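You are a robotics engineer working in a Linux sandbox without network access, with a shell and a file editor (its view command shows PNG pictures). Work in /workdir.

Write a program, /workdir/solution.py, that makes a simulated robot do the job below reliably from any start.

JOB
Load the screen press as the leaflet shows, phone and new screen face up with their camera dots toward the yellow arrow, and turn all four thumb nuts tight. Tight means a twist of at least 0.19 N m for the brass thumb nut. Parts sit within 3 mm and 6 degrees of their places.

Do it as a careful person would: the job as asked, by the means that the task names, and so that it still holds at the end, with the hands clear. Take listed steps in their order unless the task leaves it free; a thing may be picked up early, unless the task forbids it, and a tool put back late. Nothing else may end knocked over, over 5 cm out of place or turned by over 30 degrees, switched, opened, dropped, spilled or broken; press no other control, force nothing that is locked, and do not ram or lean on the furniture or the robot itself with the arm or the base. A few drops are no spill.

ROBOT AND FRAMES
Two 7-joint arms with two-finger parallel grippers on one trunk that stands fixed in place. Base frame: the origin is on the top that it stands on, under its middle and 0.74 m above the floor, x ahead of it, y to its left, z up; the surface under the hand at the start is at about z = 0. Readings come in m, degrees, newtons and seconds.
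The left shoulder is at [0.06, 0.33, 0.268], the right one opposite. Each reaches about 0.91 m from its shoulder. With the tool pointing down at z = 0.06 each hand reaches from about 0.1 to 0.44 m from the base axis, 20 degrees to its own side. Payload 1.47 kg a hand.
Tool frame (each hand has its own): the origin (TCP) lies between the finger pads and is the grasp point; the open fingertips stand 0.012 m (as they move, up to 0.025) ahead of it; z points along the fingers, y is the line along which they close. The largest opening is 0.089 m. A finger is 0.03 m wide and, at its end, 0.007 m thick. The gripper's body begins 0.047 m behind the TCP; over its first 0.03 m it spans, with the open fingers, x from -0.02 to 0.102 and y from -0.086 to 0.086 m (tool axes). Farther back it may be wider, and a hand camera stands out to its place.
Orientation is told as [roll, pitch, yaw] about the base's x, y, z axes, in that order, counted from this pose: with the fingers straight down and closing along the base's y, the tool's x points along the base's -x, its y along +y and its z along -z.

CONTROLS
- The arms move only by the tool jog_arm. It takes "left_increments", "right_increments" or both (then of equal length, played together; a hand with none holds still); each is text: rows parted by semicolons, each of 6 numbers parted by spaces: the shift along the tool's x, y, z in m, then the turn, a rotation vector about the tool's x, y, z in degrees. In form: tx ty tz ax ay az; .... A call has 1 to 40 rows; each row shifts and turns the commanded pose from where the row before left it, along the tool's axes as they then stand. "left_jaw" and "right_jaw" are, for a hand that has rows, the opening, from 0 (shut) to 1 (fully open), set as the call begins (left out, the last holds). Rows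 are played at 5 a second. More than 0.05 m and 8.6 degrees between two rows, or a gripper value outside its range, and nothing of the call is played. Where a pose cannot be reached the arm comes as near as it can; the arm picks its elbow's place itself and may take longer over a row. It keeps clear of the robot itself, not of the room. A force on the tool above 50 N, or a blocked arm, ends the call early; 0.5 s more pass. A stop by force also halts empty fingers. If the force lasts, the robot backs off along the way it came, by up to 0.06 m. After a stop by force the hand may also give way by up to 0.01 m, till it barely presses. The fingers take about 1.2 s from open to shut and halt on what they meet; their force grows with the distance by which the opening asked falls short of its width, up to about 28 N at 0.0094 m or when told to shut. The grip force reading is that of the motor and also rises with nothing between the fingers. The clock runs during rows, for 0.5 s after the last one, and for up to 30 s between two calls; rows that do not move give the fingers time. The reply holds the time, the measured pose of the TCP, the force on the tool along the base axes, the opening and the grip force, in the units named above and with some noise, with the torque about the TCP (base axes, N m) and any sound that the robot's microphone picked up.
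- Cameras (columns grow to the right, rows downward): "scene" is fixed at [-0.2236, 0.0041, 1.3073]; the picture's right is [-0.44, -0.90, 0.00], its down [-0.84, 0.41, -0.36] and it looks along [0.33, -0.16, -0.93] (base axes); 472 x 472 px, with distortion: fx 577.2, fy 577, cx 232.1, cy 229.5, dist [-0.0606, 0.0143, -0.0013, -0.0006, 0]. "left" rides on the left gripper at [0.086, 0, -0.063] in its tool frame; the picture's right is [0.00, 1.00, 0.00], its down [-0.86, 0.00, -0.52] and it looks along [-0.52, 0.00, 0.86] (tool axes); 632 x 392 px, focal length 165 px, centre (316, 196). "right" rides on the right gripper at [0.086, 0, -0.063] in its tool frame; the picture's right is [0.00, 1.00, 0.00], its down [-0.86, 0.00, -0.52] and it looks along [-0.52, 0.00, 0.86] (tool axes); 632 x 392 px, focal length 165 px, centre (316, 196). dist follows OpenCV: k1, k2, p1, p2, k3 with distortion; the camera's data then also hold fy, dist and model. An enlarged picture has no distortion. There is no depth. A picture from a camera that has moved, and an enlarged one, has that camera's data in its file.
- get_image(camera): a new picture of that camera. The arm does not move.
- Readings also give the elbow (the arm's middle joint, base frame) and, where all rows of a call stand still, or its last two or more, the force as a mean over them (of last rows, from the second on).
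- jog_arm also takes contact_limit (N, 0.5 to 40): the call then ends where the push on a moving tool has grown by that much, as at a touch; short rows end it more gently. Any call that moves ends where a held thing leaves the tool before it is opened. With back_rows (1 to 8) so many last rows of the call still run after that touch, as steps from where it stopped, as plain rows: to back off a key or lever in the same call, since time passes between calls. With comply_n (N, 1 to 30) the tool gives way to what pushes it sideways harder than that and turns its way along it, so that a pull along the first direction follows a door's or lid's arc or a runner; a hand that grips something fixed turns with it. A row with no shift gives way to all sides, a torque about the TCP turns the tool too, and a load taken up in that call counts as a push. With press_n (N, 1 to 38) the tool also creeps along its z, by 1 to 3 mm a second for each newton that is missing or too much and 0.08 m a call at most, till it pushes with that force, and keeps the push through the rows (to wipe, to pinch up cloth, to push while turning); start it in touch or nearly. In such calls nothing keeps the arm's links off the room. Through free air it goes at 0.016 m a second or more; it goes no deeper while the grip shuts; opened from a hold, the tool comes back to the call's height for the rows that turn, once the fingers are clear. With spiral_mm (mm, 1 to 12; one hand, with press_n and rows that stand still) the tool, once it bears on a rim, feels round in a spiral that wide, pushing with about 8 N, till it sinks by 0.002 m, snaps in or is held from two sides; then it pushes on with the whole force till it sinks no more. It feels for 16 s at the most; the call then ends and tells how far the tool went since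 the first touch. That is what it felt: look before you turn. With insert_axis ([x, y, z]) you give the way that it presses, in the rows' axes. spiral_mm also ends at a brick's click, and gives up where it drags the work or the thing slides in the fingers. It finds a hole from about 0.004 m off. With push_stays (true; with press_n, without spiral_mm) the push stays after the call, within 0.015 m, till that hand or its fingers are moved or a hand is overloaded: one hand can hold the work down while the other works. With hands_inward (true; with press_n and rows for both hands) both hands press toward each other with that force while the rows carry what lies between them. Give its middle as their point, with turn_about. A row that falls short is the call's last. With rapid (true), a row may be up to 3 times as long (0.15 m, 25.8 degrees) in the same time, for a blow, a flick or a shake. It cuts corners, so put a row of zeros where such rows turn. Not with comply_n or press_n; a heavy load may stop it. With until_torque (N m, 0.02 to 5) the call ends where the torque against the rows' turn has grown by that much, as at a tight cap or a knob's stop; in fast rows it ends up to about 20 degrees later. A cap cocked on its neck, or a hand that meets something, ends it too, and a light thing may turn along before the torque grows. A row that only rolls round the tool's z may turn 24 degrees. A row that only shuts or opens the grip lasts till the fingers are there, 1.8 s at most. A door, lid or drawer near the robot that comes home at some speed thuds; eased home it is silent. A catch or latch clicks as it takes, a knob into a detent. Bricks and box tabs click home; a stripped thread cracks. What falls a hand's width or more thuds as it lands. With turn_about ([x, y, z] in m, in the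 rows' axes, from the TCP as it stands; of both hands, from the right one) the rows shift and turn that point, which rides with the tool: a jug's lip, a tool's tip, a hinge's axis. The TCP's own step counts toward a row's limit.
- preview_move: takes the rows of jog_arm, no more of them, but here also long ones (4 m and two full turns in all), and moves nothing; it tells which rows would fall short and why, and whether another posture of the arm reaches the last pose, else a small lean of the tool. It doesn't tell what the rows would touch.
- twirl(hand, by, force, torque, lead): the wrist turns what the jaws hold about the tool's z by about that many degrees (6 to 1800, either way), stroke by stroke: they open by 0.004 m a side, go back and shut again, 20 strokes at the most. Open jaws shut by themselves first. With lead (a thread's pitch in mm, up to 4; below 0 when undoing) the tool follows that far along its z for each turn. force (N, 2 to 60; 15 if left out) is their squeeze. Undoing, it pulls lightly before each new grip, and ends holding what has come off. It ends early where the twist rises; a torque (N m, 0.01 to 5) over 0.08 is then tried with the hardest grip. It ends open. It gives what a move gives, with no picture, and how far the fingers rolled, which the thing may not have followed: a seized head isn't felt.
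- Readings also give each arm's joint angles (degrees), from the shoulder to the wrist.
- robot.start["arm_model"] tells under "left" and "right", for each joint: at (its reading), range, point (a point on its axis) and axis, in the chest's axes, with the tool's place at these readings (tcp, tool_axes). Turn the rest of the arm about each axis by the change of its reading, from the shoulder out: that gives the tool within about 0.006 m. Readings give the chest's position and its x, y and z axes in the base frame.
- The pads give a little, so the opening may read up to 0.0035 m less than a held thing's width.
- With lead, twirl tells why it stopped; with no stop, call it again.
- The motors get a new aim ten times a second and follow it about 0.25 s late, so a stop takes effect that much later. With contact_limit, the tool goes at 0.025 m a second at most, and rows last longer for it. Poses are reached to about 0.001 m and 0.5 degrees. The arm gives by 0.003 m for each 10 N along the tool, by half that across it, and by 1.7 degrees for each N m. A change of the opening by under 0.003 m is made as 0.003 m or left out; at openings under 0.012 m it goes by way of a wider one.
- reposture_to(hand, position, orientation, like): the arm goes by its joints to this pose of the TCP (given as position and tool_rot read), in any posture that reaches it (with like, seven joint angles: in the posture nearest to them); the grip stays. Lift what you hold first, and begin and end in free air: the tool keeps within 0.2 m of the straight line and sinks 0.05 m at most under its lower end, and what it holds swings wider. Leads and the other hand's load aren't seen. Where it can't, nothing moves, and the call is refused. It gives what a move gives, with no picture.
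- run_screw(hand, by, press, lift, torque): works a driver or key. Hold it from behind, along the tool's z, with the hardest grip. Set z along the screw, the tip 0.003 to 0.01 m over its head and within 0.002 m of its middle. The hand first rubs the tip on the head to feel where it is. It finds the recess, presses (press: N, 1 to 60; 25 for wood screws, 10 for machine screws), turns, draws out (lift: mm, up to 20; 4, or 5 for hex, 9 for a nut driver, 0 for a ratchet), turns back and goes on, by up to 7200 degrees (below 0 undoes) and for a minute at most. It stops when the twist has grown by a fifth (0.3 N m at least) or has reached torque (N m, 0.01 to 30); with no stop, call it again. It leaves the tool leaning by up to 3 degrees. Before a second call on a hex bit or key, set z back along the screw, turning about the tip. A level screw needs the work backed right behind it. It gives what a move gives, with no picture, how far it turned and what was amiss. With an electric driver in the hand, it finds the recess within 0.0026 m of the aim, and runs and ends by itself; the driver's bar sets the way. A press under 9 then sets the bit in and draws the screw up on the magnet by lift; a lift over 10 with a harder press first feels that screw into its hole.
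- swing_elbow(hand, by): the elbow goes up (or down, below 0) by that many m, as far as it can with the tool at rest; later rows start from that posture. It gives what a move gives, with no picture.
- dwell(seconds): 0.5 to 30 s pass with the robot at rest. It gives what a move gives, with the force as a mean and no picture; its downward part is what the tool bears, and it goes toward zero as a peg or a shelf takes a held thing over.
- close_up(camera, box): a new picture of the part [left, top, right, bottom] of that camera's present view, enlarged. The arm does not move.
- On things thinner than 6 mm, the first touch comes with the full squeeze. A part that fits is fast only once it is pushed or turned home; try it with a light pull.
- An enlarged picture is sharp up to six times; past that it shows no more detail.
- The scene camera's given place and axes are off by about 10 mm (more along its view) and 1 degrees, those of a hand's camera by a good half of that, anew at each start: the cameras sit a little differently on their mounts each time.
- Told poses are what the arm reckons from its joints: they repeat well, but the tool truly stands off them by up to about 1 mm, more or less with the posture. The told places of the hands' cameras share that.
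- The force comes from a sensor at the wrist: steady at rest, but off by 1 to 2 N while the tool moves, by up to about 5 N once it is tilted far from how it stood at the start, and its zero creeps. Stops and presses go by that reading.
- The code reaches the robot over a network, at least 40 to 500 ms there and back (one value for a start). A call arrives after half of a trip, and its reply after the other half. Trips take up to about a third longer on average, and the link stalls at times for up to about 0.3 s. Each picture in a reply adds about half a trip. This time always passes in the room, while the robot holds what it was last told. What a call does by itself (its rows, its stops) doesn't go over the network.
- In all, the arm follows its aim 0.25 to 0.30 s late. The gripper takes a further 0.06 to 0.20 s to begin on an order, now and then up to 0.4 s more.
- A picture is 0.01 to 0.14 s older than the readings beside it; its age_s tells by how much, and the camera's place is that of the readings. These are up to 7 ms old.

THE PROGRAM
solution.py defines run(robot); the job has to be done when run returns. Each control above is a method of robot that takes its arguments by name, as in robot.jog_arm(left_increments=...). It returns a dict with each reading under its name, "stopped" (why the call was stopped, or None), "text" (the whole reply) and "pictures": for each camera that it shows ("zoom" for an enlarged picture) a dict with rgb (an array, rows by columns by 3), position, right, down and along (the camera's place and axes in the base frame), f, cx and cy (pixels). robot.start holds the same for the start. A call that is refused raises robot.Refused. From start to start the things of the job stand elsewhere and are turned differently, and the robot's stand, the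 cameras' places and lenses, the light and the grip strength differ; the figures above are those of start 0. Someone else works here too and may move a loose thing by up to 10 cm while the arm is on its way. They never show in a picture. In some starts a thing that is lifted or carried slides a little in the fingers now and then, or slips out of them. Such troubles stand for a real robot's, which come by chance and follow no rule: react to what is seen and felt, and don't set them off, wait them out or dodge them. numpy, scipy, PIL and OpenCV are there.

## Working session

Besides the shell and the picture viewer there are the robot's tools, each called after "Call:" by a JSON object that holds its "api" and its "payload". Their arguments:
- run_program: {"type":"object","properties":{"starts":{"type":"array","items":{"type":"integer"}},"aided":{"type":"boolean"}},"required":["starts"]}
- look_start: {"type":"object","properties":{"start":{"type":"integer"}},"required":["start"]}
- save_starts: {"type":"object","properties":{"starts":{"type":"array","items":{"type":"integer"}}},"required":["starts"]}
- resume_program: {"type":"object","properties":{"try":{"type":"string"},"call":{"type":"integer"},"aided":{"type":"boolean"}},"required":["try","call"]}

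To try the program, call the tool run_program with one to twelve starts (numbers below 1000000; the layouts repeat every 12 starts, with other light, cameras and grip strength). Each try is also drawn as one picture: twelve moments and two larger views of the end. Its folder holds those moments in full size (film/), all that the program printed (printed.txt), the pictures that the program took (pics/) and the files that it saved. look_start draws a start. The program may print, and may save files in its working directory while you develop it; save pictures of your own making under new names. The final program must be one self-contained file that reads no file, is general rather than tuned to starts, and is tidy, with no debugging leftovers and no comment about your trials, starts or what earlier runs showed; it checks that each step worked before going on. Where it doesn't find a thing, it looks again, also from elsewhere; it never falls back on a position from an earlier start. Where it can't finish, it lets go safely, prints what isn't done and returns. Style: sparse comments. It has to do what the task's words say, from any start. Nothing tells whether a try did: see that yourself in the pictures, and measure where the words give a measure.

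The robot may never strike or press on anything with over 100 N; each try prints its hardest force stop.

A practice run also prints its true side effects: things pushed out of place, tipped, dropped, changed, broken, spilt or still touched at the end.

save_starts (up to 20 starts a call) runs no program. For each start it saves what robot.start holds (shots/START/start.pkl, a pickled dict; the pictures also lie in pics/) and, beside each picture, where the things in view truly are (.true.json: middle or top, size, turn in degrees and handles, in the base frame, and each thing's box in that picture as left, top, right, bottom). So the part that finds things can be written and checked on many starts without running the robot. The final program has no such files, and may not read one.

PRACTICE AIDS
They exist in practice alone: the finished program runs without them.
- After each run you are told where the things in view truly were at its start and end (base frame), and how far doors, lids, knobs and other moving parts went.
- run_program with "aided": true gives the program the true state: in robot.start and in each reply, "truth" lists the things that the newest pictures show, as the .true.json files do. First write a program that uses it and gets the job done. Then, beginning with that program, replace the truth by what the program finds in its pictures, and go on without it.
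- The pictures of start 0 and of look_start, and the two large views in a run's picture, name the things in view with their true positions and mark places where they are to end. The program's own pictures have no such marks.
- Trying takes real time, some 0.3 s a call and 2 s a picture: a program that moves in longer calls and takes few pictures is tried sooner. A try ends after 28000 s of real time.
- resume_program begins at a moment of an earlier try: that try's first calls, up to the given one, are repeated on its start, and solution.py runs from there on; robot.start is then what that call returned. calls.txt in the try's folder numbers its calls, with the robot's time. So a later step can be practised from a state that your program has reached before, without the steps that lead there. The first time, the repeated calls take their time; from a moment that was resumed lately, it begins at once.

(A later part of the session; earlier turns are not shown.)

```bash
cd /workdir; ls; cat build.sh; wc -l src/*; cat dev/drops.py
```

```text
__pycache__
build.sh
dev
old
pics
runs
shots
solution.py
src
start0
v
#!/bin/bash
cd /workdir
if [ "$1" = final ]; then cat src/[a-z]_*.py | grep -v '#DEV' | sed -E 's/^    (.*)  #DEDENT$/\1/' > solution.py
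else cat src/[a-z]_*.py src/dev.py $1 > solution.py; fi
python -m py_compile solution.py && wc -l solution.py
   421 src/a_motion.py
    95 src/b_camera.py
   318 src/c_parts.py
   305 src/d_find.py
    53 src/dev.py
  1041 src/e_job.py
  2233 total

RNG, DROP = [None], [None]
_pick, _follow, _follow_up, _search, _advance, _run = Job.pick, Arm.follow, Job.follow_up, Job.search, Job.advance, run
def let_fall(arm, places=(), axes=()):
    jaw = arm.jaw
    log('DROP', arm.held.kind.name, arm.p.round(3), 'call', CALLS[0])
    _follow(arm, places, axes, 4, **{arm.name + '_jaw': (arm.opening + .012) / OPEN}); arm.grip(jaw)
    arm.reply['stopped'] = 'forced drop'
def pick(self, part, place):
    if RNG[0] is None: RNG[0] = np.random.default_rng(int(self.robot.start['pictures'].get('scene', dict(rgb=np.ones(1)))['rgb'].sum()))
    DROP[0] = None
    arm = _pick(self, part, place)
    if place and not getattr(place, 'dropped', False) and not part.astray:
        place.dropped = True
        if part.kind in BACKS and RNG[0].random() < .15:
            log('FLIP', part.kind.name); self.set_aside(self.turn_over(arm)); raise Trouble('forced flip')
        if RNG[0].random() < {PEG: .15, SLEEVE: .2, NUT: .3, TOKEN: .6, BAR: .7}.get(part.kind, .55):
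            u = RNG[0].random()
            if u < .12: let_fall(arm); raise Trouble('forced drop')
            DROP[0] = RNG[0].random() if u < .9 else 1.
    return arm
def follow(self, places, axes, rest=1, **o):
    if self.held and DROP[0] is not None and len(places) > 2 and not o and min(p[2] for p in places) > .11:
        n = max(1, round(DROP[0] * len(places))); DROP[0] = None
        _follow(self, places[:n], axes[:n], 0); let_fall(self, places[n:n + 2], axes[n:n + 2]); return self.reply
    return _follow(self, places, axes, rest, **o)
def follow_up(self, clue):
    _follow_up(self, clue)
    T = self.hands_for(clue.p)[0].eye.truth or []
    log('  truth', [(t['centre'], t['tilt']) for t in T if clue.kind.name.split()[-1] in t['name'] and np.abs((t['centre'] - clue.p)[:2]).max() < clue.reach])
def search(self, kind):
    if self.searches[kind] > 1:
        log('GIVEN UP', kind.name); print('GIVEN UP', kind.name)
        self.searches[kind] = 0
        gone = [p for p in self.todo if p.kind is kind][-1]
        self.places.remove(gone)
        if kind in SHEETS:
            for p in self.todo:
                if p.kind in (*SHEETS, BAR, NUT): p.p[2] -= kind.height * (p.kind in SHEETS)
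    else:
        _search(self, kind); self.clues = self.clues[:6]
def advance(self):
    if CALLS[0] > 1500: raise Hopeless('cap')
    if self.todo: _advance(self)
def run(robot):
    if 'truth' in robot.start:
        HARNESS.append(1)
        Job.pick, Arm.follow, Job.follow_up, Job.search, Job.advance = pick, follow, follow_up, search, advance
        Job.tighten = lambda self, nut: 0
        Job.tighten_all = lambda self: 0
    _run(robot)
```

```bash
cd /workdir; cat src/e_job.py | sed -n 1,420p
```

```text
# ---------------------------------------------------------------- grips

Approach = collections.namedtuple('Approach', 'arm p R opening q')
GRIP_HEIGHTS = {PEG: .015, SLEEVE: .014, NUT: .005}
SHIFTS = 0, .012, -.012, .024, -.024, .036, -.036
SMALL_LEANS, LARGE_LEANS = (5, -5, 9, -9), (0, 9, -9, 20, -20, 28, -30, -42, -55, -62)
FINGER, PAD_LENGTH, THIN = .03, .036, .005
HAND_BOXES = np.array([[[0, 0, -.06], [.022, .052, .018]], [[0, 0, -.15], [.034, .052, .06]],
                       [[.085, 0, -.088], [.02, .018, .038]], [[-.03, 0, -.1], [.025, .015, .02]]])


def lowest_point(pose, opening):
    return (pose.p + finger_points(opening) @ pose.R.T)[:, 2].min()


def span(held):
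    """The width of a part between the fingers."""
    return np.ptp(held.at(held.kind.hull)[:, 1])


def bites(held, least=.0022):
    """Whether the pads reach far enough over the flanks of a part between them, or over its faces."""
    kind, P = held.kind, held.at(held.kind.flanks)
    depths = np.minimum(tip_depth(span(held)) - P[..., 2], FINGER / 2 - np.abs(P[..., 0])).max(1)
    if abs(held.R[1, 2]) > .8:
        return depths.max() + kind.round * kind.width / 4 > least
    return depths.min() > min(least, kind.height / 4) and tip_depth(span(held)) - P[..., 2].max(1).min() < PAD_LENGTH


def squared(held):
    """A part as the closing fingers line it up."""
    x, y, z = held.R.T
    if not held.kind.round:
        return Part(held.kind, held.p * [1, 0, 1], Rotation.align_vectors(x * [1, 0, 1], x)[0].as_matrix() @ held.R)
    if abs(z[1]) > .7:
        y, z = np.array([1, 0, 0]), np.array([0, np.sign(z[1]), 0])
    else:
        y, z = np.array([0, 1, 0]), unit(z * [1, 0, 1])
    return Part(held.kind, held.p * [1, 0, 1], np.array([np.cross(y, z), y, z], float).T)


def grip_pose(part, R, aim, corner, floor):
    """The pose that brings the closed fingertips, `corner` off their middle, to a point, or as near as the floor allows."""
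    width = span(part.seen_from(Pose(aim, R)))
    p = aim - R @ [corner, 0, tip_depth(width)]
    return Pose(p + max(0, floor + .0007 - lowest_point(Pose(p, R), width)) * UP, R)


def plain_grips(part, leans, floor):
    """Poses, each with a cost, for gripping a part that is more or less the right way up."""
    kind, axis = part.kind, heading(part.R[:, 0])
    height = GRIP_HEIGHTS.get(kind, min(.001, kind.height - .0037)) - kind.height / 2
    sides = range(0, 360, 15) if kind.round else (axis, axis + 180)
    shifts = SHIFTS if part.astray and not kind.round else (0,)
    roll = 0 if kind.round else math.degrees(math.asin(np.clip(part.R[2, 1], -1, 1)))
    shares = (0,) if abs(roll) < 3 else (0, .3, .65, 1) if abs(roll) < 55 else ()
    for side, lean, shift, share in itertools.product(sides, leans, shifts, shares):
        slope = Rotation.align_vectors(turn(part.R[:, 0], -share * roll) @ part.R[:, 2], UP)[0].as_matrix()
        R = tool_axes(side, lean) if kind.round else slope @ tool_axes(side, lean)
        corner = .012 * np.clip(lean / 35, -1, 1) if abs(lean) > 10 else .007 * (kind is SLEEVE)
        aim = part.at([shift, 0, height]) + R[:, 2] * kind.width / 2 * abs(level(share * roll)[1])
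        slant = abs(share * roll) / 8 + max(0, abs(share * roll) - 7) / 3 * (kind.height < THIN)
        yield abs(lean) / 10 + abs(shift) * 80 + slant, grip_pose(part, R, aim, corner, floor)


def pinches(part):
    """Grips from its upper edge across the thickness of a flat part that leans steeply."""
    kind, down = part.kind, -part.R[:, 1] * np.sign(part.R[2, 1])
    for shift, x in itertools.product(SHIFTS, (part.R[:, 0], -part.R[:, 0])) if down[2] < -.47 and not kind.round else ():
        p = part.at([shift, 0, 0]) + (.012 - kind.width / 2 - tip_depth(kind.height)) * down
        yield abs(shift) * 80 + 10 * (1.3 + down[2]), Pose(p, np.array([x, np.cross(down, x), down]).T)


def low_grip(part, side, lean, ahead, depth):
    """A pose with the lowest point of the fingertips `ahead` of a part's middle and up to `depth` under it."""
    aim = part.p + ahead * level(side) - depth * UP
    return grip_pose(part, tool_axes(side, lean), aim, FINGER / 2 * np.sign(lean), part.foot)


def righting_grips(part):
    """Slanting grips by which a toppled part can be given a quarter turn toward standing, and be set down so."""
    turns = range(0, 360, 15) if part.R[2, 2] < -.7 else (0,) if part.kind in (PEG, NUT) else (0, 180)
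    for rising, lean in itertools.product(heading(part.R[:, 2]) + np.array(turns), (35, -55)):
        end = ((part.at(part.kind.hull) - part.p) @ level(rising)).min()
        aheads = end + FINGER * math.cos(math.radians(lean)) + np.arange(.001, -.009, -.001)
        poses = (low_grip(part, rising + 180 * (lean < 0), lean, ahead * np.sign(lean), .02) for ahead in aheads)
        yield from ((0, pose) for pose in itertools.islice((pose for pose in poses if bites(part.seen_from(pose))), 1))


def lifting_grips(part):
    """Grips, across it or from end to end, by which a toppled part can be taken out of a tight spot."""
    turns = range(0, 360, 30 if part.R[2, 2] < -.7 else 90)
    for angle, lean, ahead in itertools.product(turns, (0, 15, -15, 30, -30, -45, -58), (0, .006, -.006, .012, -.012, .019, -.019)):
        yield abs(lean) / 15 + abs(ahead) * 100 + (angle % 180 > 0), low_grip(part, heading(part.R[:, 2]) + angle, lean, ahead, .006)


def pushes(part, stroke, floor):
    """Poses, each with a cost, with the shut fingertips behind a part that is to make a stroke."""
    way = unit(stroke)
    line = part.p - np.outer(np.arange(.08, 0, -.001), way - part.R[:, 2] * (way @ part.R[:, 2]) * (not part.kind.round))
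    edge = line[np.argmax(part.distance(line) < .0005)]
    edge[2] = max(floor + .0005, part.foot if part.kind.round else edge[2] - part.kind.height / 2 - .003)
    for side in heading(way) + np.arange(0, 360, 90) if part.kind.round or np.abs(way @ part.R).max() > .85 else ():
        poses = (Pose(edge + tip_depth(0) * UP - back * way, tool_axes(side)) for back in np.arange(.009, .04, .001))
        yield from itertools.islice(((0, pose) for pose in poses if finger_room(pose, 0, [part]) > .002), 1)


def touches(part, stroke):
    """Poses, each with a cost, with the shut fingertips on top of a part, best near the edge that leads in a stroke."""
    kind, way = part.kind, unit(stroke) @ part.R
    lead = np.clip(2 * way, -1, 1) * [.024, max(0, kind.width / 2 - .011), 0] * (not kind.round)
    for share, side, lean in itertools.product((1, .5, 0), range(0, 360, 30), (0, -25, -50)):
        R = tool_axes(heading(part.R[:, 0]) + side, lean)
        column = part.at(share * lead) + np.outer(np.arange(.03, 0, -.001), UP)
        top = column[np.argmax(part.distance(column) < .0005)]
        for corner in (-FINGER / 2,) if lean else (0, -.01, .01):
            cost = abs(lean) / 10 + abs(corner) * 100 + abs(level(side)[1]) - 3 * share
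            yield cost, Pose(top - R @ [corner, 0, tip_depth(0)], R)


def edge_first(target, held):
    """The pose of a flat part, rolled onto one edge as far as that keeps the tool upright which holds it aslant."""
    roll = min(range(-32, 33, 4), key=lambda roll: (turn([1, 0, 0], roll) @ held.R.T)[2, 2])
    return Part(held.kind, target.p + abs(level(roll)[1]) * held.kind.width / 2 * UP, target.R @ turn([1, 0, 0], roll))


def way_up(p, R):
    """The direction from which open fingers slide past a part: the steepest one, unless the robot's base is in the way."""
    return -R[:, 2] if trunk_distance(p + .025 * UP) < .02 else unit(UP - R[:, 1] * R[2, 1])


def above(p, R, by=.025):
    return p + by * way_up(p, R)


def hover_over(p, R, height=None):
    """Where the tool waits for a pose: a little above it, and from there up the way the fingers lean, by 30 degrees at most."""
    near, back, height = above(p, R), -R[:, 2] * [1, 1, 0], height or max(HOVER, p[2] + .055)
    return near + (height - near[2]) * (UP + back / max(-R[2, 2], 1.7 * np.linalg.norm(back)))


def finger_room(pose, opening, parts):
    """The least distance between a hand and some parts."""
    parts = [part for part in parts if np.linalg.norm(part.p - pose.p) < .25]
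    P = pose.p + np.r_[finger_points(opening), body_points(opening)] @ pose.R.T
    gaps = [part.distance(P).min() for part in parts]
    for part in parts:
        if part.kind.round and part.top > .02:
            gaps.append(box_distance((part.at(part.kind.hull[::4]) - pose.p)[:, None] @ pose.R, *HAND_BOXES.swapaxes(0, 1)).min())
    return min(gaps, default=1.)


def zoom_for(kind, near):
    return (3.6 if near else 2.4) if kind.round else (1.2 if near else 1.7)


class Hand(Arm):
    """An arm with its camera, its own measure of the press, and the part that it holds, in the tool's frame."""

    def __init__(self, robot, name, room):
        super().__init__(robot, name, room)
        self.eye = Eye(self)
        self.usual, self.unusual = (PLAIN, FOLDED) if name == 'left' else (FOLDED, PLAIN)
        self.press = self.marks = self.held = self.first_sight = None

    def hold(self, part):
        self.held = part
        self.load = np.empty((0, 3)) if part is None else part.at(part.kind.hull[::3])

    def approach(self, pose, opening, wrists):
        """The way down to a pose; or None."""
        p, R = pose
        q = self.posture([Pose(at, R) for at in (hover_over(p, R), above(p, R), p)], wrists, opening)
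        return None if q is None else Approach(self, p, R, opening, q)

    def effort(self, pose):
        """A cost for rolling far, and for coming near the end of the last joint."""
        joint = wrap(self.last_joint(self.polar(pose)))
        return abs(joint - self.q[6]) / 200 + max(0, abs(joint) - 90) / 50

    def second_sight(self, at, zoom):
        """A view with the hand rolled aside, if there is room for that."""
        start, toward = self.polar(self.pose), np.copysign(1, self.q[6]) * SENSE[self.name]
        for roll in toward * np.array([80, -80, 50, -50]):
            stops = [start, start + [0, 0, 0, roll, 0, 0]]
            gaps = self.gaps(stops)
            if gaps.min() > min(.006, gaps[0] - .001) and self.can_follow(*self.path(stops, 3)):
                self.roll(-roll)
                return [self.eye.look(at, zoom)]
        return []

    def sight_held(self):
        """The held part as the camera shows it now, in the tool's frame."""
        kind = self.held.kind
        view = self.eye.look(self.held.within(self).p, zoom_for(kind, True))
        guess = self.held.within(view.tool)
        seen = max((fit(Part(kind, guess.p - sag * UP, guess.R), [view], reach, (.004, .0008, .004, 0, .04, .01), self.R)
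                    for reach, sag in ((.003, 0), (.003, .003), (.003, .006), (.009, 0))), key=lambda part: part.match)
        held = seen.seen_from(view.tool)
        held.match = seen.match
        log('   held', ((held.p - self.held.p) * 1e3).round(1), Rotation.from_matrix(held.R @ self.held.R.T).as_rotvec(degrees=True).round(1), round(held.match, 2), self.opening)  #DEV
        KEPT[-1]['held'] = (self.held.kind.name, self.held.p, self.held.R)  #DEV
        return held

    def grips_still(self):
        self.rest()
        return self.opening > self.jaw + .0022

    def allow_for(self, before, now, least):
        """Shift the held part along its length by the difference of two sights, if that is large and clear."""
        shift = (now.p - before.p) @ self.held.R[:, 0]
        if now.match < .58 or abs(shift) < least:
            return False
        log('SLID', (shift * 1e3).round(1), least)  #DEV
        self.hold(Part(now.kind, self.held.at([shift, 0, 0]), self.held.R))
        self.first_sight = now
        return True

    def has_slid(self):
        if self.held.kind.round:
            return False
        clear = self.first_sight.match > .55
        return self.allow_for(self.first_sight if clear else self.held, self.sight_held(), .002 if clear else .004)

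    def feel_down(self, p, R, force=3, step=.03):
        """Go toward a pose; tells whether something was met on the way."""
        return bool(self.move(p, R, step, contact_limit=force, rest=0))

    def rise(self):
        """Leave the parts below by the way of the approach, first drawing a load away from what overhangs it."""
        if self.p[2] > HOVER - .005:
            return
        p, R = above(*self.pose, .007), self.R
        if self.held and not self.held.kind.round:
            def room(shift):
                path = np.linspace(p + shift, hover_over(p + shift, R), 12)
                return min(self.distance(path[:, None] + self.load @ R.T).min(), .008)

            shift = max((d * level(heading(R[:, 0])) for d in (0, .01, -.01, .02, -.02, .03, -.03)), key=room)
            if shift.any():
                self.move(p, R)
                self.move(p + shift, R, contact_limit=5)
        near, top = above(self.p, R), hover_over(self.p, R)
        places = [above(self.p, R, .008), *np.linspace(near, top, int(np.linalg.norm(top - near) / .03) + 2)]
        if self.follow(places, [R] * len(places))['stopped']:
            raise Trouble(self.reply['stopped'])

    def release(self, opening):
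        self.grip(opening)
        self.hold(None)
        self.rise()


# ---------------------------------------------------------------- the job

def places():
    """Where the parts belong, in the frame of the press and in the order of the leaflet."""
    yield from (Part(PEG, hole + (PEG.height / 2 - .01) * UP) for hole in HOLES)
    top = 0
    for kind in SHEETS:
        yield Part(kind, (top + kind.height / 2) * UP)
        top += kind.height
    yield from (Part(SLEEVE, stud + SLEEVE.height / 2 * UP) for stud in STUDS)
    yield from (Part(BAR, [x, 0, top + BAR.height / 2], turn(UP, 90)) for x in STUDS[:2, 0])
    yield from (Part(NUT, stud + (top + BAR.height + NUT.height / 2) * UP) for stud in STUDS)
    yield Part(TOKEN, PIN + TOKEN.height / 2 * UP)


def supports(rest):
    """The two ribs that a flat part is laid out on, and the piece of tray under them."""
    apart, x = .03 if rest.kind is BAR else .042, rest.R[:, 0]
    middle = rest.p * [1, 1, 0]
    ribs = [Part(RIB, middle + s * apart * x + RISER * UP, rest.R @ turn(UP, 90)) for s in (-1, 1)]
    return ribs + [Part(BOARD, middle + TRAY * UP, rest.R)] * (rest.kind is not BAR)


Clue = collections.namedtuple('Clue', 'kind p reach tries')
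CLOSE, WIDE, PATIENCE = .07, .16, 10
OUTLOOKS = {'left': [(.28, -.08), (.35, .14), (.15, .12)],
            'right': [(.36, -.54), (.19, -.52), (.28, -.27), (.13, -.16)]}
GUIDE_TOPS = {PEG: BED, TOKEN: BED + .012, SLEEVE: STUD_TOP, BAR: STUD_TOP, NUT: STUD_TOP}
TWIST, THREAD, SLIDE = .27, .006, .007
MEETING, MEETING_HEADING = np.array([.29, -.15, .2]), 105


class Job:
    def __init__(self, robot):
        self.robot, self.room, self.random = robot, Room(), np.random.default_rng()
        self.left, self.right = self.arms = [Hand(robot, name, self.room) for name in SHOULDER]
        self.left.other, self.right.other = self.right, self.left
        self.places, self.fitted = list(places()), []
        self.overview, self.rests = [], []
        self.loose, self.clues, self.dismissed = [], [], []
        self.blocked, self.missed = [], []
        self.last_seen, self.searches, self.in_doubt = {}, collections.Counter(), False

    @property
    def todo(self):
        return [place for place in self.places if place not in self.fitted]

    def lacks(self, kind):
        """How many parts of a kind are still to be found."""
        return sum(place.kind is kind for place in self.todo) - sum(part.kind is kind for part in self.loose)

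    def hands_for(self, p):
        return sorted(self.arms, key=lambda arm: np.linalg.norm(p - SHOULDER[arm.name]) + .05 * (arm is self.right))

    def choices(self, p):
        """The hands and the postures of their wrists by which to work at a point, the handier ones first."""
        arms = self.hands_for(p)
        return [(arm, arm.usual) for arm in arms] + [(arm, arm.unusual) for arm in arms]

    def fixtures(self, arm):
        return [arm.press] + [part.within(arm.press) for part in [Part(STUD, stud) for stud in STUDS] + self.fitted]

    def obstacles(self, arm):
        return self.loose + self.fixtures(arm) + [part for rest in self.rests for part in supports(rest)]

    def landing(self, arm, place):
        """Where a part comes to rest when it is put in its place; a nut stops on the end of its thread."""
        target = place.within(arm.press)
        target.p[2] += THREAD * (place.kind is NUT)
        return target

    # -------- looking round

    def survey(self):
        first = [View(self.robot.start['pictures'][arm.name], arm.eye) for arm in self.arms]
        self.room.leaflet = find_leaflet(first)
        for arm in self.arms:
            TAG[0] = 'survey'  #DEV
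            views = [view for x, y in OUTLOOKS[arm.name] for view in self.look_from(arm, [x, y, .2], 0)]
            balance(arm.eye, views)
            self.overview += views
            self.measure_press(arm)
        for view in first + self.overview:
            view.correct()
        self.room.leaflet = find_leaflet(first)
        self.loose = recognise(self.overview, self.room, KINDS, self.fixtures(self.left))
        self.rests = [standing(part.kind, part.p, heading(part.R[:, 0])) for part in self.loose if not part.kind.round]
        log('survey', {kind.name: self.lacks(kind) for kind in KINDS if self.lacks(kind)})  #DEV

    def look_from(self, arm, p, side, at=None, zoom=1.6):
        pose = Pose(np.array(p, float), tool_axes(side))
        q = arm.posture([pose], arm.usual)
        if q is not None:
            arm.other.park()
            with contextlib.suppress(Unreachable):
                arm.travel(pose, q)
                return [arm.eye.look(at, zoom)]
        return []

    def measure_press(self, arm):
        found = [pair[0] for pair in map(find_press, self.overview) if pair]
        press = arm.other.press or max(found, key=lambda part: part.match, default=None)
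        if press is None:
            raise Trouble('the press is not to be seen')
        views, first = [], round((heading(arm.R[:, 0]) + SENSE[arm.name] * arm.q[6]) / 45)
        TAG[0] = 'press'  #DEV
        for count, k in enumerate(range(first - 4, first + 4)):
            aside = .04 * level(135 * k + 45)
            for shift in aside, -aside, .05 * level(-60 * SENSE[arm.name]):
                if len(views) <= count:
                    views += self.look_from(arm, press.p + shift + (.105 + .04 * (k % 2)) * UP, 45 * k, press.p, 1.8)
        arm.press = calibrate(arm.eye, views)
        arm.marks = Marks(arm.press, views)

    def press_stands(self, arm):
        """Whether one of the marks on the press is seen where it should be."""
        camera = arm.p + arm.R @ arm.eye.place
        TAG[0] = 'mark'  #DEV
        for mark in sorted((0, 1), key=lambda mark: np.linalg.norm(arm.marks.middle(arm.press, mark) - camera)):
            if arm.marks.confirm(arm.eye.look(arm.marks.middle(arm.press, mark), 2.8), arm.press, mark):
                return True
        return False

    def find_press_again(self, arm):
        """Look at the press from several sides, and follow it if it has moved."""
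        old = guess = arm.press
        TAG[0] = 'again'  #DEV
        for sides in (0, 180), (30, 150, 210, -30), (0, 180, 90, -90):
            views = [view for side in heading(guess.R[:, 0]) + np.array(sides)
                     for view in self.look_from(arm, guess.p + .15 * UP, side, guess.p + .06 * level(side), 1.7)]
            new = arm.marks.locate(views, guess) if views else Part(PRESS, guess.p, guess.R)
            log('PRESS', new.p, round(heading(new.R[:, 0]), 1), round(new.match, 2), len(views))  #DEV
            unmoved = np.abs(new.at(STUDS) - old.at(STUDS)).max() < .0012
            if new.match > (.3 if unmoved else .7):
                for hand in [] if unmoved else self.arms:
                    hand.press = hand.press.seen_from(old).within(new)
                return
            guess = new if new.match > .4 else guess
        raise Trouble('the press cannot be made out')

    def look_round(self, arm, p, side, height, offsets, zoom=1.6):
        """A view of a point from about one side, with the hand at the first of some offsets that it can take."""
        for angle, offset in itertools.product(side + np.array([0, 35, -35]), offsets):
            view = self.look_from(arm, np.r_[p[:2], height] + offset * level(angle), angle, p, zoom)
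            if view:
                return view
        return []

    def look_about(self, p, *stance):
        """Views of a point from three sides, by the nearer hand and, if that gets too few, by the other."""
        views = []
        for arm in self.hands_for(p):
            if len(views) < 2:
                sides = heading(p - SHOULDER[arm.name]) + self.random.uniform(-15, 15) + np.array([60, 180, 300])
                views += [view for side in sides for view in self.look_round(arm, p, side, *stance)]
        return views

    def is_new(self, part):
        """Whether a find is none of the known parts, and lies where a part can lie."""
        known = self.loose + self.dismissed + self.fixtures(self.left)
        return (min(self.room.distance(part.p), trunk_distance(part.p * [1, 1, 0])) > -.003
                and all(old.distance(part.p) > (.002 if old.kind is part.kind else -.001)
                        for old in known if old.kind is not STUD))

    def follow_up(self, clue):
```

```bash
cd /workdir; sed -n 420,750p src/e_job.py
```

```text
    def follow_up(self, clue):
        """Look where a part may be: a wide look gives closer clues, a close one gives the part."""
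        kind, wide = clue.kind, clue.reach > CLOSE
        TAG[0] = ('search ' if wide else 'over ') + kind.name  #DEV
        if wide:
            views = self.look_about(clue.p * [1, 1, 0], .18, (-.06, -.01, -.11, .04))
        else:
            views = self.look_about(clue.p, max(.13, clue.p[2] + .09), (0, -.04, .03, -.08), zoom_for(kind, False))
        found = find_fallen(views, kind, clue.p, clue.reach) if views else []
        log(TAG[0], clue.p.round(3), len(views), 'call', CALLS[0], [(part.p.round(4), part.R[:, 2].round(2), round(part.match, 2), self.is_new(part), 'DOWN' * part.face_down) for part in found if part.match > .35])  #DEV
        self.clues = [other for other in self.clues if other is not clue]
        closer = []
        for part in found:
            if part.match < (.4 if wide else .5 if kind.round else .45) or not self.is_new(part):
                continue
            if wide and all(np.linalg.norm((part.p - other.p)[:2]) > .04 for other in closer):
                closer.append(Clue(kind, part.p, CLOSE, clue.tries))
            elif not wide and self.lacks(kind) > 0:
                part.tries = clue.tries
                self.loose.append(part)
        self.clues[:0] = closer

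    def expect(self, kind, p, tries=0):
        """Note that a part should lie at a point, or else somewhere round it."""
        self.last_seen[kind] = p
        self.clues[:0] = [Clue(kind, p, reach, tries) for reach in (CLOSE, WIDE)]

    def mislay(self, part, reason):
        """Stop trusting the pose of a part; returns the trouble to be raised."""
        self.loose.remove(part)
        self.expect(part.kind, part.p, part.tries)
        return Trouble(reason % part.kind.name)

    def search(self, kind):
        """Look for a missing part in the press, then all over the bench, beginning where one was last seen."""
        self.searches[kind] += 1
        if self.searches[kind] == 1:
            return self.audit()
        if self.searches[kind] == 3:
            self.dismissed = []
        if self.searches[kind] > 3:
            raise Hopeless('no %s is to be found where it can be gripped' % kind.name)
        start = self.last_seen.get(kind, HOME['right'])
        spots = [np.array([x, y, 0]) for x in (0, .19, .38) for y in np.arange(-.7, .5, .19)]
        spots.sort(key=lambda p: np.linalg.norm((p - start)[:2]))
        self.clues = [Clue(kind, p, WIDE, 0) for p in [start] + spots]

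    # -------- planning

    def ranked(self, arm, options, wrists):
        """The ways to those of some (cost, pose, opening) that an arm can take, the cheaper ones first."""
        for _, (p, R), opening in sorted(options, key=lambda option: option[0] + arm.effort(option[1])):
            if not any(way.arm is arm and np.linalg.norm(way.p - p) < .012 and angle_of(way.R.T @ R) < 6 for way in self.blocked):
                yield from filter(None, [arm.approach(Pose(p, R), opening, wrists)])

    def placings(self, arm, held, target, others, wrists):
        """The ways to bring a held part to a pose, those with most room for the fingers first."""
        kind, width, options = held.kind, span(held), []
        flips = (0, 180) if kind in (SLEEVE, TOKEN) or target.toppled else (0,)
        safe_fall = {PEG: .002, SLEEVE: .003}.get(target.upright and kind, .012)
        for angle, flip in itertools.product(range(0, 360, 10 if kind.round else 360 if kind.label else 180), flips):
            R = turn(UP, angle) @ target.R @ turn([0, 1, 0], flip) @ held.R.T
            fall = max(0, -lowest_point(Pose(target.p - R @ held.p, R), width))
            if R[2, 2] < -.4 and fall < safe_fall:
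                pose = Pose(target.p - R @ held.p + fall * UP, R)
                gap = min(finger_room(pose, width + slack, others) for slack in (0, .005))
                if gap > .0008:
                    options.append((-min(gap, .007) * 1000, pose, width + .005))
        return self.ranked(arm, options, wrists)

    def seatings(self, arm, held, place):
        """The ways to bring a held part to its place."""
        others = [part for part in self.fixtures(arm)[1:] if place.kind.round or part.kind.round]
        if abs(held.R[2, 2]) > .97 and abs(held.R[1, 2]) < .09:
            yield from self.placings(arm, held, self.landing(arm, place), others, arm.usual)

    def grips(self, arm, part, poses, wrists, least_gap):
        """The ways to grip a part by some (cost, pose). Poses like one that has missed come last."""
        others = [other for other in self.obstacles(arm) if other is not part and other.top > part.foot + .0015
                  and (part.astray or other.kind is not BOARD)]
        options = []
        for cost, pose in poses:
            held = part.seen_from(pose)
            if bites(held):
                gap, slack = max((min(finger_room(pose, span(held) + slack, others), slack / 2), slack)
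                                 for slack in (.013, .008, .005)[:2 + part.astray])
                misses = sum((way.R[:, 1] @ pose.R[:, 1]) ** 4 * max(0, 1 - np.linalg.norm(way.p - pose.p) / .03) for way in self.missed)
                if gap > least_gap:
                    options.append((cost - gap * 1000 + 7 * misses, pose, span(held) + slack))
        return self.ranked(arm, options, wrists)

    def floor_under(self, part):
        """How low the fingertips may go beside a part."""
        layers = [other.top for other in self.loose + self.fixtures(self.left)
                  if other.kind in (PRESS, *SHEETS) and other.top < part.foot + .0015 and other.covers(part)]
        return max([TRAY * (part.foot > TRAY / 2)] + layers)

    def grip_plans(self, part, place):
        """The ways to grip a part: first those by which it can go straight to its place, or can be stood up."""
        choices, floor = self.choices(part.p), self.floor_under(part)
        if not part.toppled:
            for leans, (arm, wrists) in itertools.product([(0,), SMALL_LEANS], choices[:3]):
                for way in itertools.islice(self.grips(arm, part, plain_grips(part, leans, floor), wrists, .002), 8):
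                    if not place or any(self.seatings(arm, squared(part.seen_from(way)), place)):
                        yield way
        elif not any(np.linalg.norm((way.p - part.p)[:2]) < .05 for way in self.missed):
            for arm, wrists in choices:
                yield from self.grips(arm, part, righting_grips(part), wrists, .002)
        poses = [*(lifting_grips(part) if part.toppled else plain_grips(part, LARGE_LEANS, floor)), *pinches(part)]
        for arm, wrists in choices:
            yield from self.grips(arm, part, poses, wrists, -.002 if part.astray or part.tries > 2 else .002)

    def reach(self, ways, what, *strokes):
        """Go above the first of some ways that the robot can take, and from whose end it can make these strokes."""
        for way in itertools.islice(ways, 40):
            arm = way.arm
            arm.other.park()
            if arm.held is None and abs(arm.jaw - way.opening) > .002:
                arm.grip(way.opening)
            try:
                arm.travel(Pose(hover_over(way.p, way.R), way.R), way.q, [above(way.p, way.R), way.p, *(way.p + s for s in strokes)])
                return way
            except Unreachable:
                self.blocked.append(way)
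        raise Unreachable('there is no way to ' + what)

    # -------- picking up

    def examine(self, arm, part):
        """Bring the pose of a part up to date by a look from two sides; returns the views."""
        kind = part.kind
        TAG[0] = 'hover ' + kind.name  #DEV
        views = [arm.eye.look(part.p, zoom_for(kind, False))] + arm.second_sight(part.p, zoom_for(kind, False))
        found = [new for new in recognise(views, self.room, [kind], self.fixtures(arm)) if new.covers(part)]
        seen = best_of(found) if found else refine(part, views, .005)
        log('  seen', arm.name, seen.p.round(4), ((seen.p - part.p) * 1e3).round(1), round(seen.match, 2), len(views), len(found))  #DEV
        if seen.match < .55 or not looks_right(views[0], seen) and not found:
            raise self.mislay(part, 'the %s is not where it was')
        part.p, part.R, part.match = seen.p, seen.R, seen.match
        return views

    def aim_closely(self, way, part, views):
        """Take a last look at a part from just above; returns the way to grip it, corrected by that."""
        arm, kind = way.arm, part.kind
        arm.go(hover_over(way.p, way.R, part.top + .035), way.R)
        TAG[0] = 'near ' + kind.name  #DEV
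        view = arm.eye.look(part.p, zoom_for(kind, True))
        check = fit(part, [view], .004, (.01, .01, .0005, 0, 0, .2))
        seen = fit(part, views + [view], .002, (.003, .003, .0005, 0, 0, .1))
        log('  near', arm.polar(arm.pose)[3:].round(), ((check.p - part.p) * 1e3).round(1), round(check.match, 2), ((seen.p - part.p) * 1e3).round(1), round(seen.match, 2), arm.q.round())  #DEV
        if check.match < .45 or np.linalg.norm((check.p - part.p)[:2]) > .003:
            raise self.mislay(part, 'the %s has moved')
        spin = np.eye(3) if kind.round else seen.R @ part.R.T
        way = way._replace(p=seen.p + spin @ (way.p - part.p), R=spin @ way.R)
        part.p, part.R = seen.p, seen.R
        return way

    def pick(self, part, place):
        """Take a part up; returns the hand that holds it. One that lies astray has just been looked at from all sides."""
        kind, views = part.kind, []
        part.tries += 1
        log(kind.name, part.p.round(3), part.R[:, 2].round(2), round(part.match, 2), 'try', part.tries, 'call', CALLS[0])  #DEV
        for _ in range(4):
            way = self.reach(self.grip_plans(part, place), 'grip the ' + kind.name)
            arm = way.arm
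            if part.astray or part.tries > 2:
                if arm.feel_down(above(way.p, way.R), way.R, 5):
                    self.missed.append(way)
                    raise self.mislay(part, 'the hand meets something above the %s')
                break
            if views and views[0].eye is arm.eye:
                way = self.aim_closely(way, part, views)
                break
            views = self.examine(arm, part)
        else:
            raise Trouble('neither hand gets at the %s' % kind.name)
        self.take(way, part)
        self.loose.remove(part)
        TAG[0] = 'gripped ' + kind.name  #DEV
        if not kind.round:
            arm.first_sight = arm.sight_held()
            arm.allow_for(arm.held, arm.first_sight, .004)
            self.in_doubt |= arm.press.covers(part) and bool(self.fitted)
        arm.rise()
        return arm

    def take(self, way, part):
        """Go down round a part, feeling for the ground where the fingertips come near it, and close the fingers."""
        arm, p, R = way[:3]
        held = part.seen_from(way)
        width, thin = span(held), part.kind.height < THIN
        arm.settle(above(p, R, (arm.p - p) @ way_up(p, R)), R, .0004)
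        growth = max(0, lowest_point(way, arm.opening) - lowest_point(way, width))
        probing = part.astray and lowest_point(way, width) < part.foot + .002
        if part.astray: log('  take', arm.name, arm.polar(arm.pose)[3:].round(), (held.p * 1e3).round(1), round(width, 4), round(arm.opening, 4), probing, arm.q.round())  #DEV
        if arm.feel_down(above(p, R, -(growth + .004) * probing), R, 4, .002 if part.astray else .03):
            rise = (arm.p - p) @ way_up(p, R) + growth + (-.0007 if thin else .0004)
            log('   touched', round(rise * 1e3, 1), ((arm.p - p) * 1e3).round(1), arm.force.round(1))  #DEV
            p = above(p, R, rise)
            held = part.seen_from(Pose(p, R)) if rise > .0015 else held
            if not bites(held, .0008):
                self.missed.append(way)
                raise self.mislay(part, 'the fingers meet something beside the %s')
        elif probing:
            p = p + (.0008, 0, -.0012)[part.tries % 3] * UP
        arm.settle(p, R)
        arm.grip(width - (.0065 if thin else .0095))
        if not -.004 < arm.opening - width < .0018 + .002 * part.tilted:
            log('   opening', arm.opening)  #DEV
            arm.grip(way.opening)
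            self.missed.append(way)
            raise self.mislay(part, 'the fingers do not close on the %s')
        arm.hold(squared(held))

    # -------- sliding

    def is_stuck(self, part):
        """Whether a part has withstood two more tries at gripping it."""
        return part.tries % 3 == 2 and (part.astray or part.tries > 3)

    def strokes(self, part):
        """Shifts that take a part clear of its neighbours without running it into any, the best first."""
        press, kind, ring = self.left.press, part.kind, circle(1, count=160)
        others = [other for other in self.obstacles(self.left) if other is not part and np.linalg.norm(other.p - part.p) < .25]
        rim = part.at(kind.hull if kind.round else ring / np.abs(ring).max(1)[:, None] * [kind.length / 2, kind.width / 2, 0])
        below = part.p * [1, 1, 0] + BED / 2 * UP
        on_press = part.foot > BED - .005 and press.distance(below) < 0
        tall = [other for other in others if other.kind not in (RIB, BOARD) and other.top > (BED + .001) * on_press]

        uphill = part.R[:, 1] * np.sign(part.R[2, 1]) * (abs(part.R[2, 1]) > .07 and kind in SHEETS)

        def gaps(P, parts):
            return np.min([trunk_distance(P) / 4, self.room.distance(P) / 4] + [other.distance(P) for other in parts], 0)

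        found = []
        for way in map(level, heading(part.R[:, 0]) + np.arange(0, 360, 22.5)):
            front = rim[part.distance(rim + .002 * way) > part.distance(rim) + .0006]
            least = np.minimum(gaps(front, others), 0) - .001
            for length in np.arange(.004, .085, .004):
                off_press = press.distance(below + length * way) > max(-.005, press.distance(below) + .001)
                if on_press and off_press or (gaps(front + length * way, others) < least).any():
                    break
                room = gaps((rim + length * way) * [1, 1, 0] + (BED * on_press + .004) * UP, tall)
                crowding = np.sqrt(np.mean(np.maximum(.024 - room, 0) ** 2))
                leaning = np.interp(length * way @ uphill, [-.045, -.01, 0, .022], [0, .006, .006, 0])
                found.append((crowding + leaning + length / 25 + self.random.normal(0, .0004), length * way))
        return [stroke for _, stroke in sorted(found, key=lambda pair: pair[0]) if np.linalg.norm(stroke) > .007]

    def slidings(self, part, stroke, pushing):
        """The ways to bring the fingertips to a part for a stroke."""
        others = [other for other in self.obstacles(self.left) if other is not part]
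        options = []
        for cost, (p, R) in pushes(part, stroke, self.floor_under(part)) if pushing else touches(part, stroke):
            gaps = [finger_room(Pose(p + share * stroke, R), 0, others) for share in (0, .35, .7)]
            if min(gaps) > .0004:
                options.append((cost - min(*gaps, .008) * 500, Pose(p, R), .001))
        for arm, wrists in self.choices(part.p):
            yield from (way for way in self.ranked(arm, options, wrists)
                        if arm.approach(Pose(way.p + stroke, way.R), way.opening, wrists))

    def nudge(self, part):
        """Slide a part that the fingers cannot get round: push it from behind, or else drag it by a light press on its top."""
        part.tries += 1
        for stroke, pushing in itertools.product(self.strokes(part)[:12], (True, False)):
            with contextlib.suppress(Unreachable):
                arm, p, R = self.reach(self.slidings(part, stroke, pushing), 'slide it', stroke)[:3]
                break
        else:
            raise Unreachable('there is no way to slide the ' + part.kind.name)
        self.loose.remove(part)
        self.expect(part.kind, part.p + stroke, part.tries)
        self.in_doubt |= arm.press.covers(part) and bool(self.fitted)
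        log('NUDGE', part.kind.name, 'push' if pushing else 'drag', part.p.round(3), stroke.round(3), arm.name, arm.polar(arm.pose)[3:].round(), 'call', CALLS[0])  #DEV
        met = arm.feel_down(above(p, R), R) or arm.feel_down(above(p, R, -.002 if pushing else -.008), R, 2, .002)
        log('   met', met, ((arm.p - p) * 1e3).round(1), arm.force.round(1))  #DEV
        if pushing and arm.p[2] < p[2] + .004:
            arm.move(arm.p + .0006 * UP)
            arm.move(arm.p + stroke + .002 * unit(stroke), step=.0022, contact_limit=6)
        elif met and not pushing and arm.p[2] < p[2] + .012:
            arm.move(arm.p + stroke, step=.0022, press_n=3, insert_axis=(-R[2]).tolist())
        log('   slid', ((arm.p - p) * 1e3).round(1), arm.force.round(1), arm.q.round(), [l[:60] for l in arm.reply['text'].split('\n') if 'short' in l or 'reach' in l])  #DEV
        arm.rise()

    # -------- setting down

    def is_bare(self, patch):
        """Whether some points lie on open bench, away from the robot's columns and off the trays."""
        gaps = [part.distance(patch) for part in self.loose + [self.left.press]] + [self.room.leaflet_distance(patch) - .01]
        gaps += [rest.distance(patch + RISER * UP) - .004 for rest in self.rests]
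        gaps += [post_distance(patch, base, .15, 1) for base in SHOULDER.values()]
        tones = (view.sample(view.pixel(patch)) for view in self.overview if view.sees(patch).all())
        return np.min(gaps) > .008 and any((np.linalg.norm(some[:, 1:], axis=1) > .18).mean() < .03 for some in tones)

    def free_spots(self, arm, kind):
        """Places and headings for a part on the bench some way apart, those on the arm's side of the press first."""
        grid = np.array([[x, y, 0] for x in np.linspace(-1, 1, 13) for y in np.linspace(-1, 1, 7)])
        grid *= np.maximum([kind.length / 2 + .005, kind.width / 2 + .018, 0], .028)
        spots = [np.array([x, y, 0]) for x in np.arange(.18, .44, .02) for y in np.arange(-.66, .26, .02)]
        middle, used = .7 * HOME[arm.name] + .3 * arm.press.p, [way.p * [1, 1, 0] for way in self.missed]
        spots.sort(key=lambda spot: np.linalg.norm(spot - middle))
        for spot, angle in itertools.product(spots, (0,) if kind.round else (0, 90)):
            if all(np.linalg.norm(spot - p) > .055 for p in used) and self.is_bare(spot + grid @ turn(UP, angle)):
                used.append(spot)
                yield spot, angle

    def set_downs(self, arm):
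        """The ways to put the held part on a free rest of its size, to stand it on the bench, or else to lay it there."""
        held, kind, others = arm.held, arm.held.kind, self.obstacles(arm)
        rests = [standing(kind, rest.p, heading(rest.R[:, 0]) + angle) for rest in self.rests for angle in (0, 180)
                 if abs(rest.kind.width - kind.width) < .001 and not any(rest.covers(part) for part in self.loose)]
        rests.sort(key=lambda rest: np.linalg.norm(rest.p - SHOULDER[arm.name]) + 2 * np.linalg.norm(rest.p - arm.press.p))
        spots = list(itertools.islice(self.free_spots(arm, kind), 12))
        present = arm.wrists_of(arm.q)
        for tilt, choosy in ((0, False), (90, True), (90, False), (180, False))[:4 if kind.round else 1]:
            height = (kind.width if tilt == 90 else kind.height) / 2
            targets = rests + [Part(kind, spot + height * UP, turn(UP, angle + back) @ turn([0, 1, 0], tilt))
                               for spot, angle in spots for back in (0, 180)[:1 if kind.round else 2]]
            for wrists, target in itertools.product((present, PLAIN if present is FOLDED else FOLDED), targets):
                ways = self.placings(arm, held, target if kind.round else edge_first(target, held), others, wrists)
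                yield from itertools.islice((way for way in ways if not choosy or self.can_right(held.within(way))), 3)

    def can_right(self, part):
        return any(any(self.grips(arm, part, righting_grips(part), arm.usual, .005)) for arm in self.arms)

    def set_aside(self, arm):
        """Put the held part down, to be gripped anew."""
        kind = arm.held.kind
        way = self.reach(self.set_downs(arm), 'set the %s down' % kind.name)
        arm.go(above(way.p, way.R), way.R)
        if not arm.feel_down(above(way.p, way.R, .005), way.R, 3, .004):
            arm.feel_down(above(way.p, way.R, -.004), way.R, 2, .001)
```

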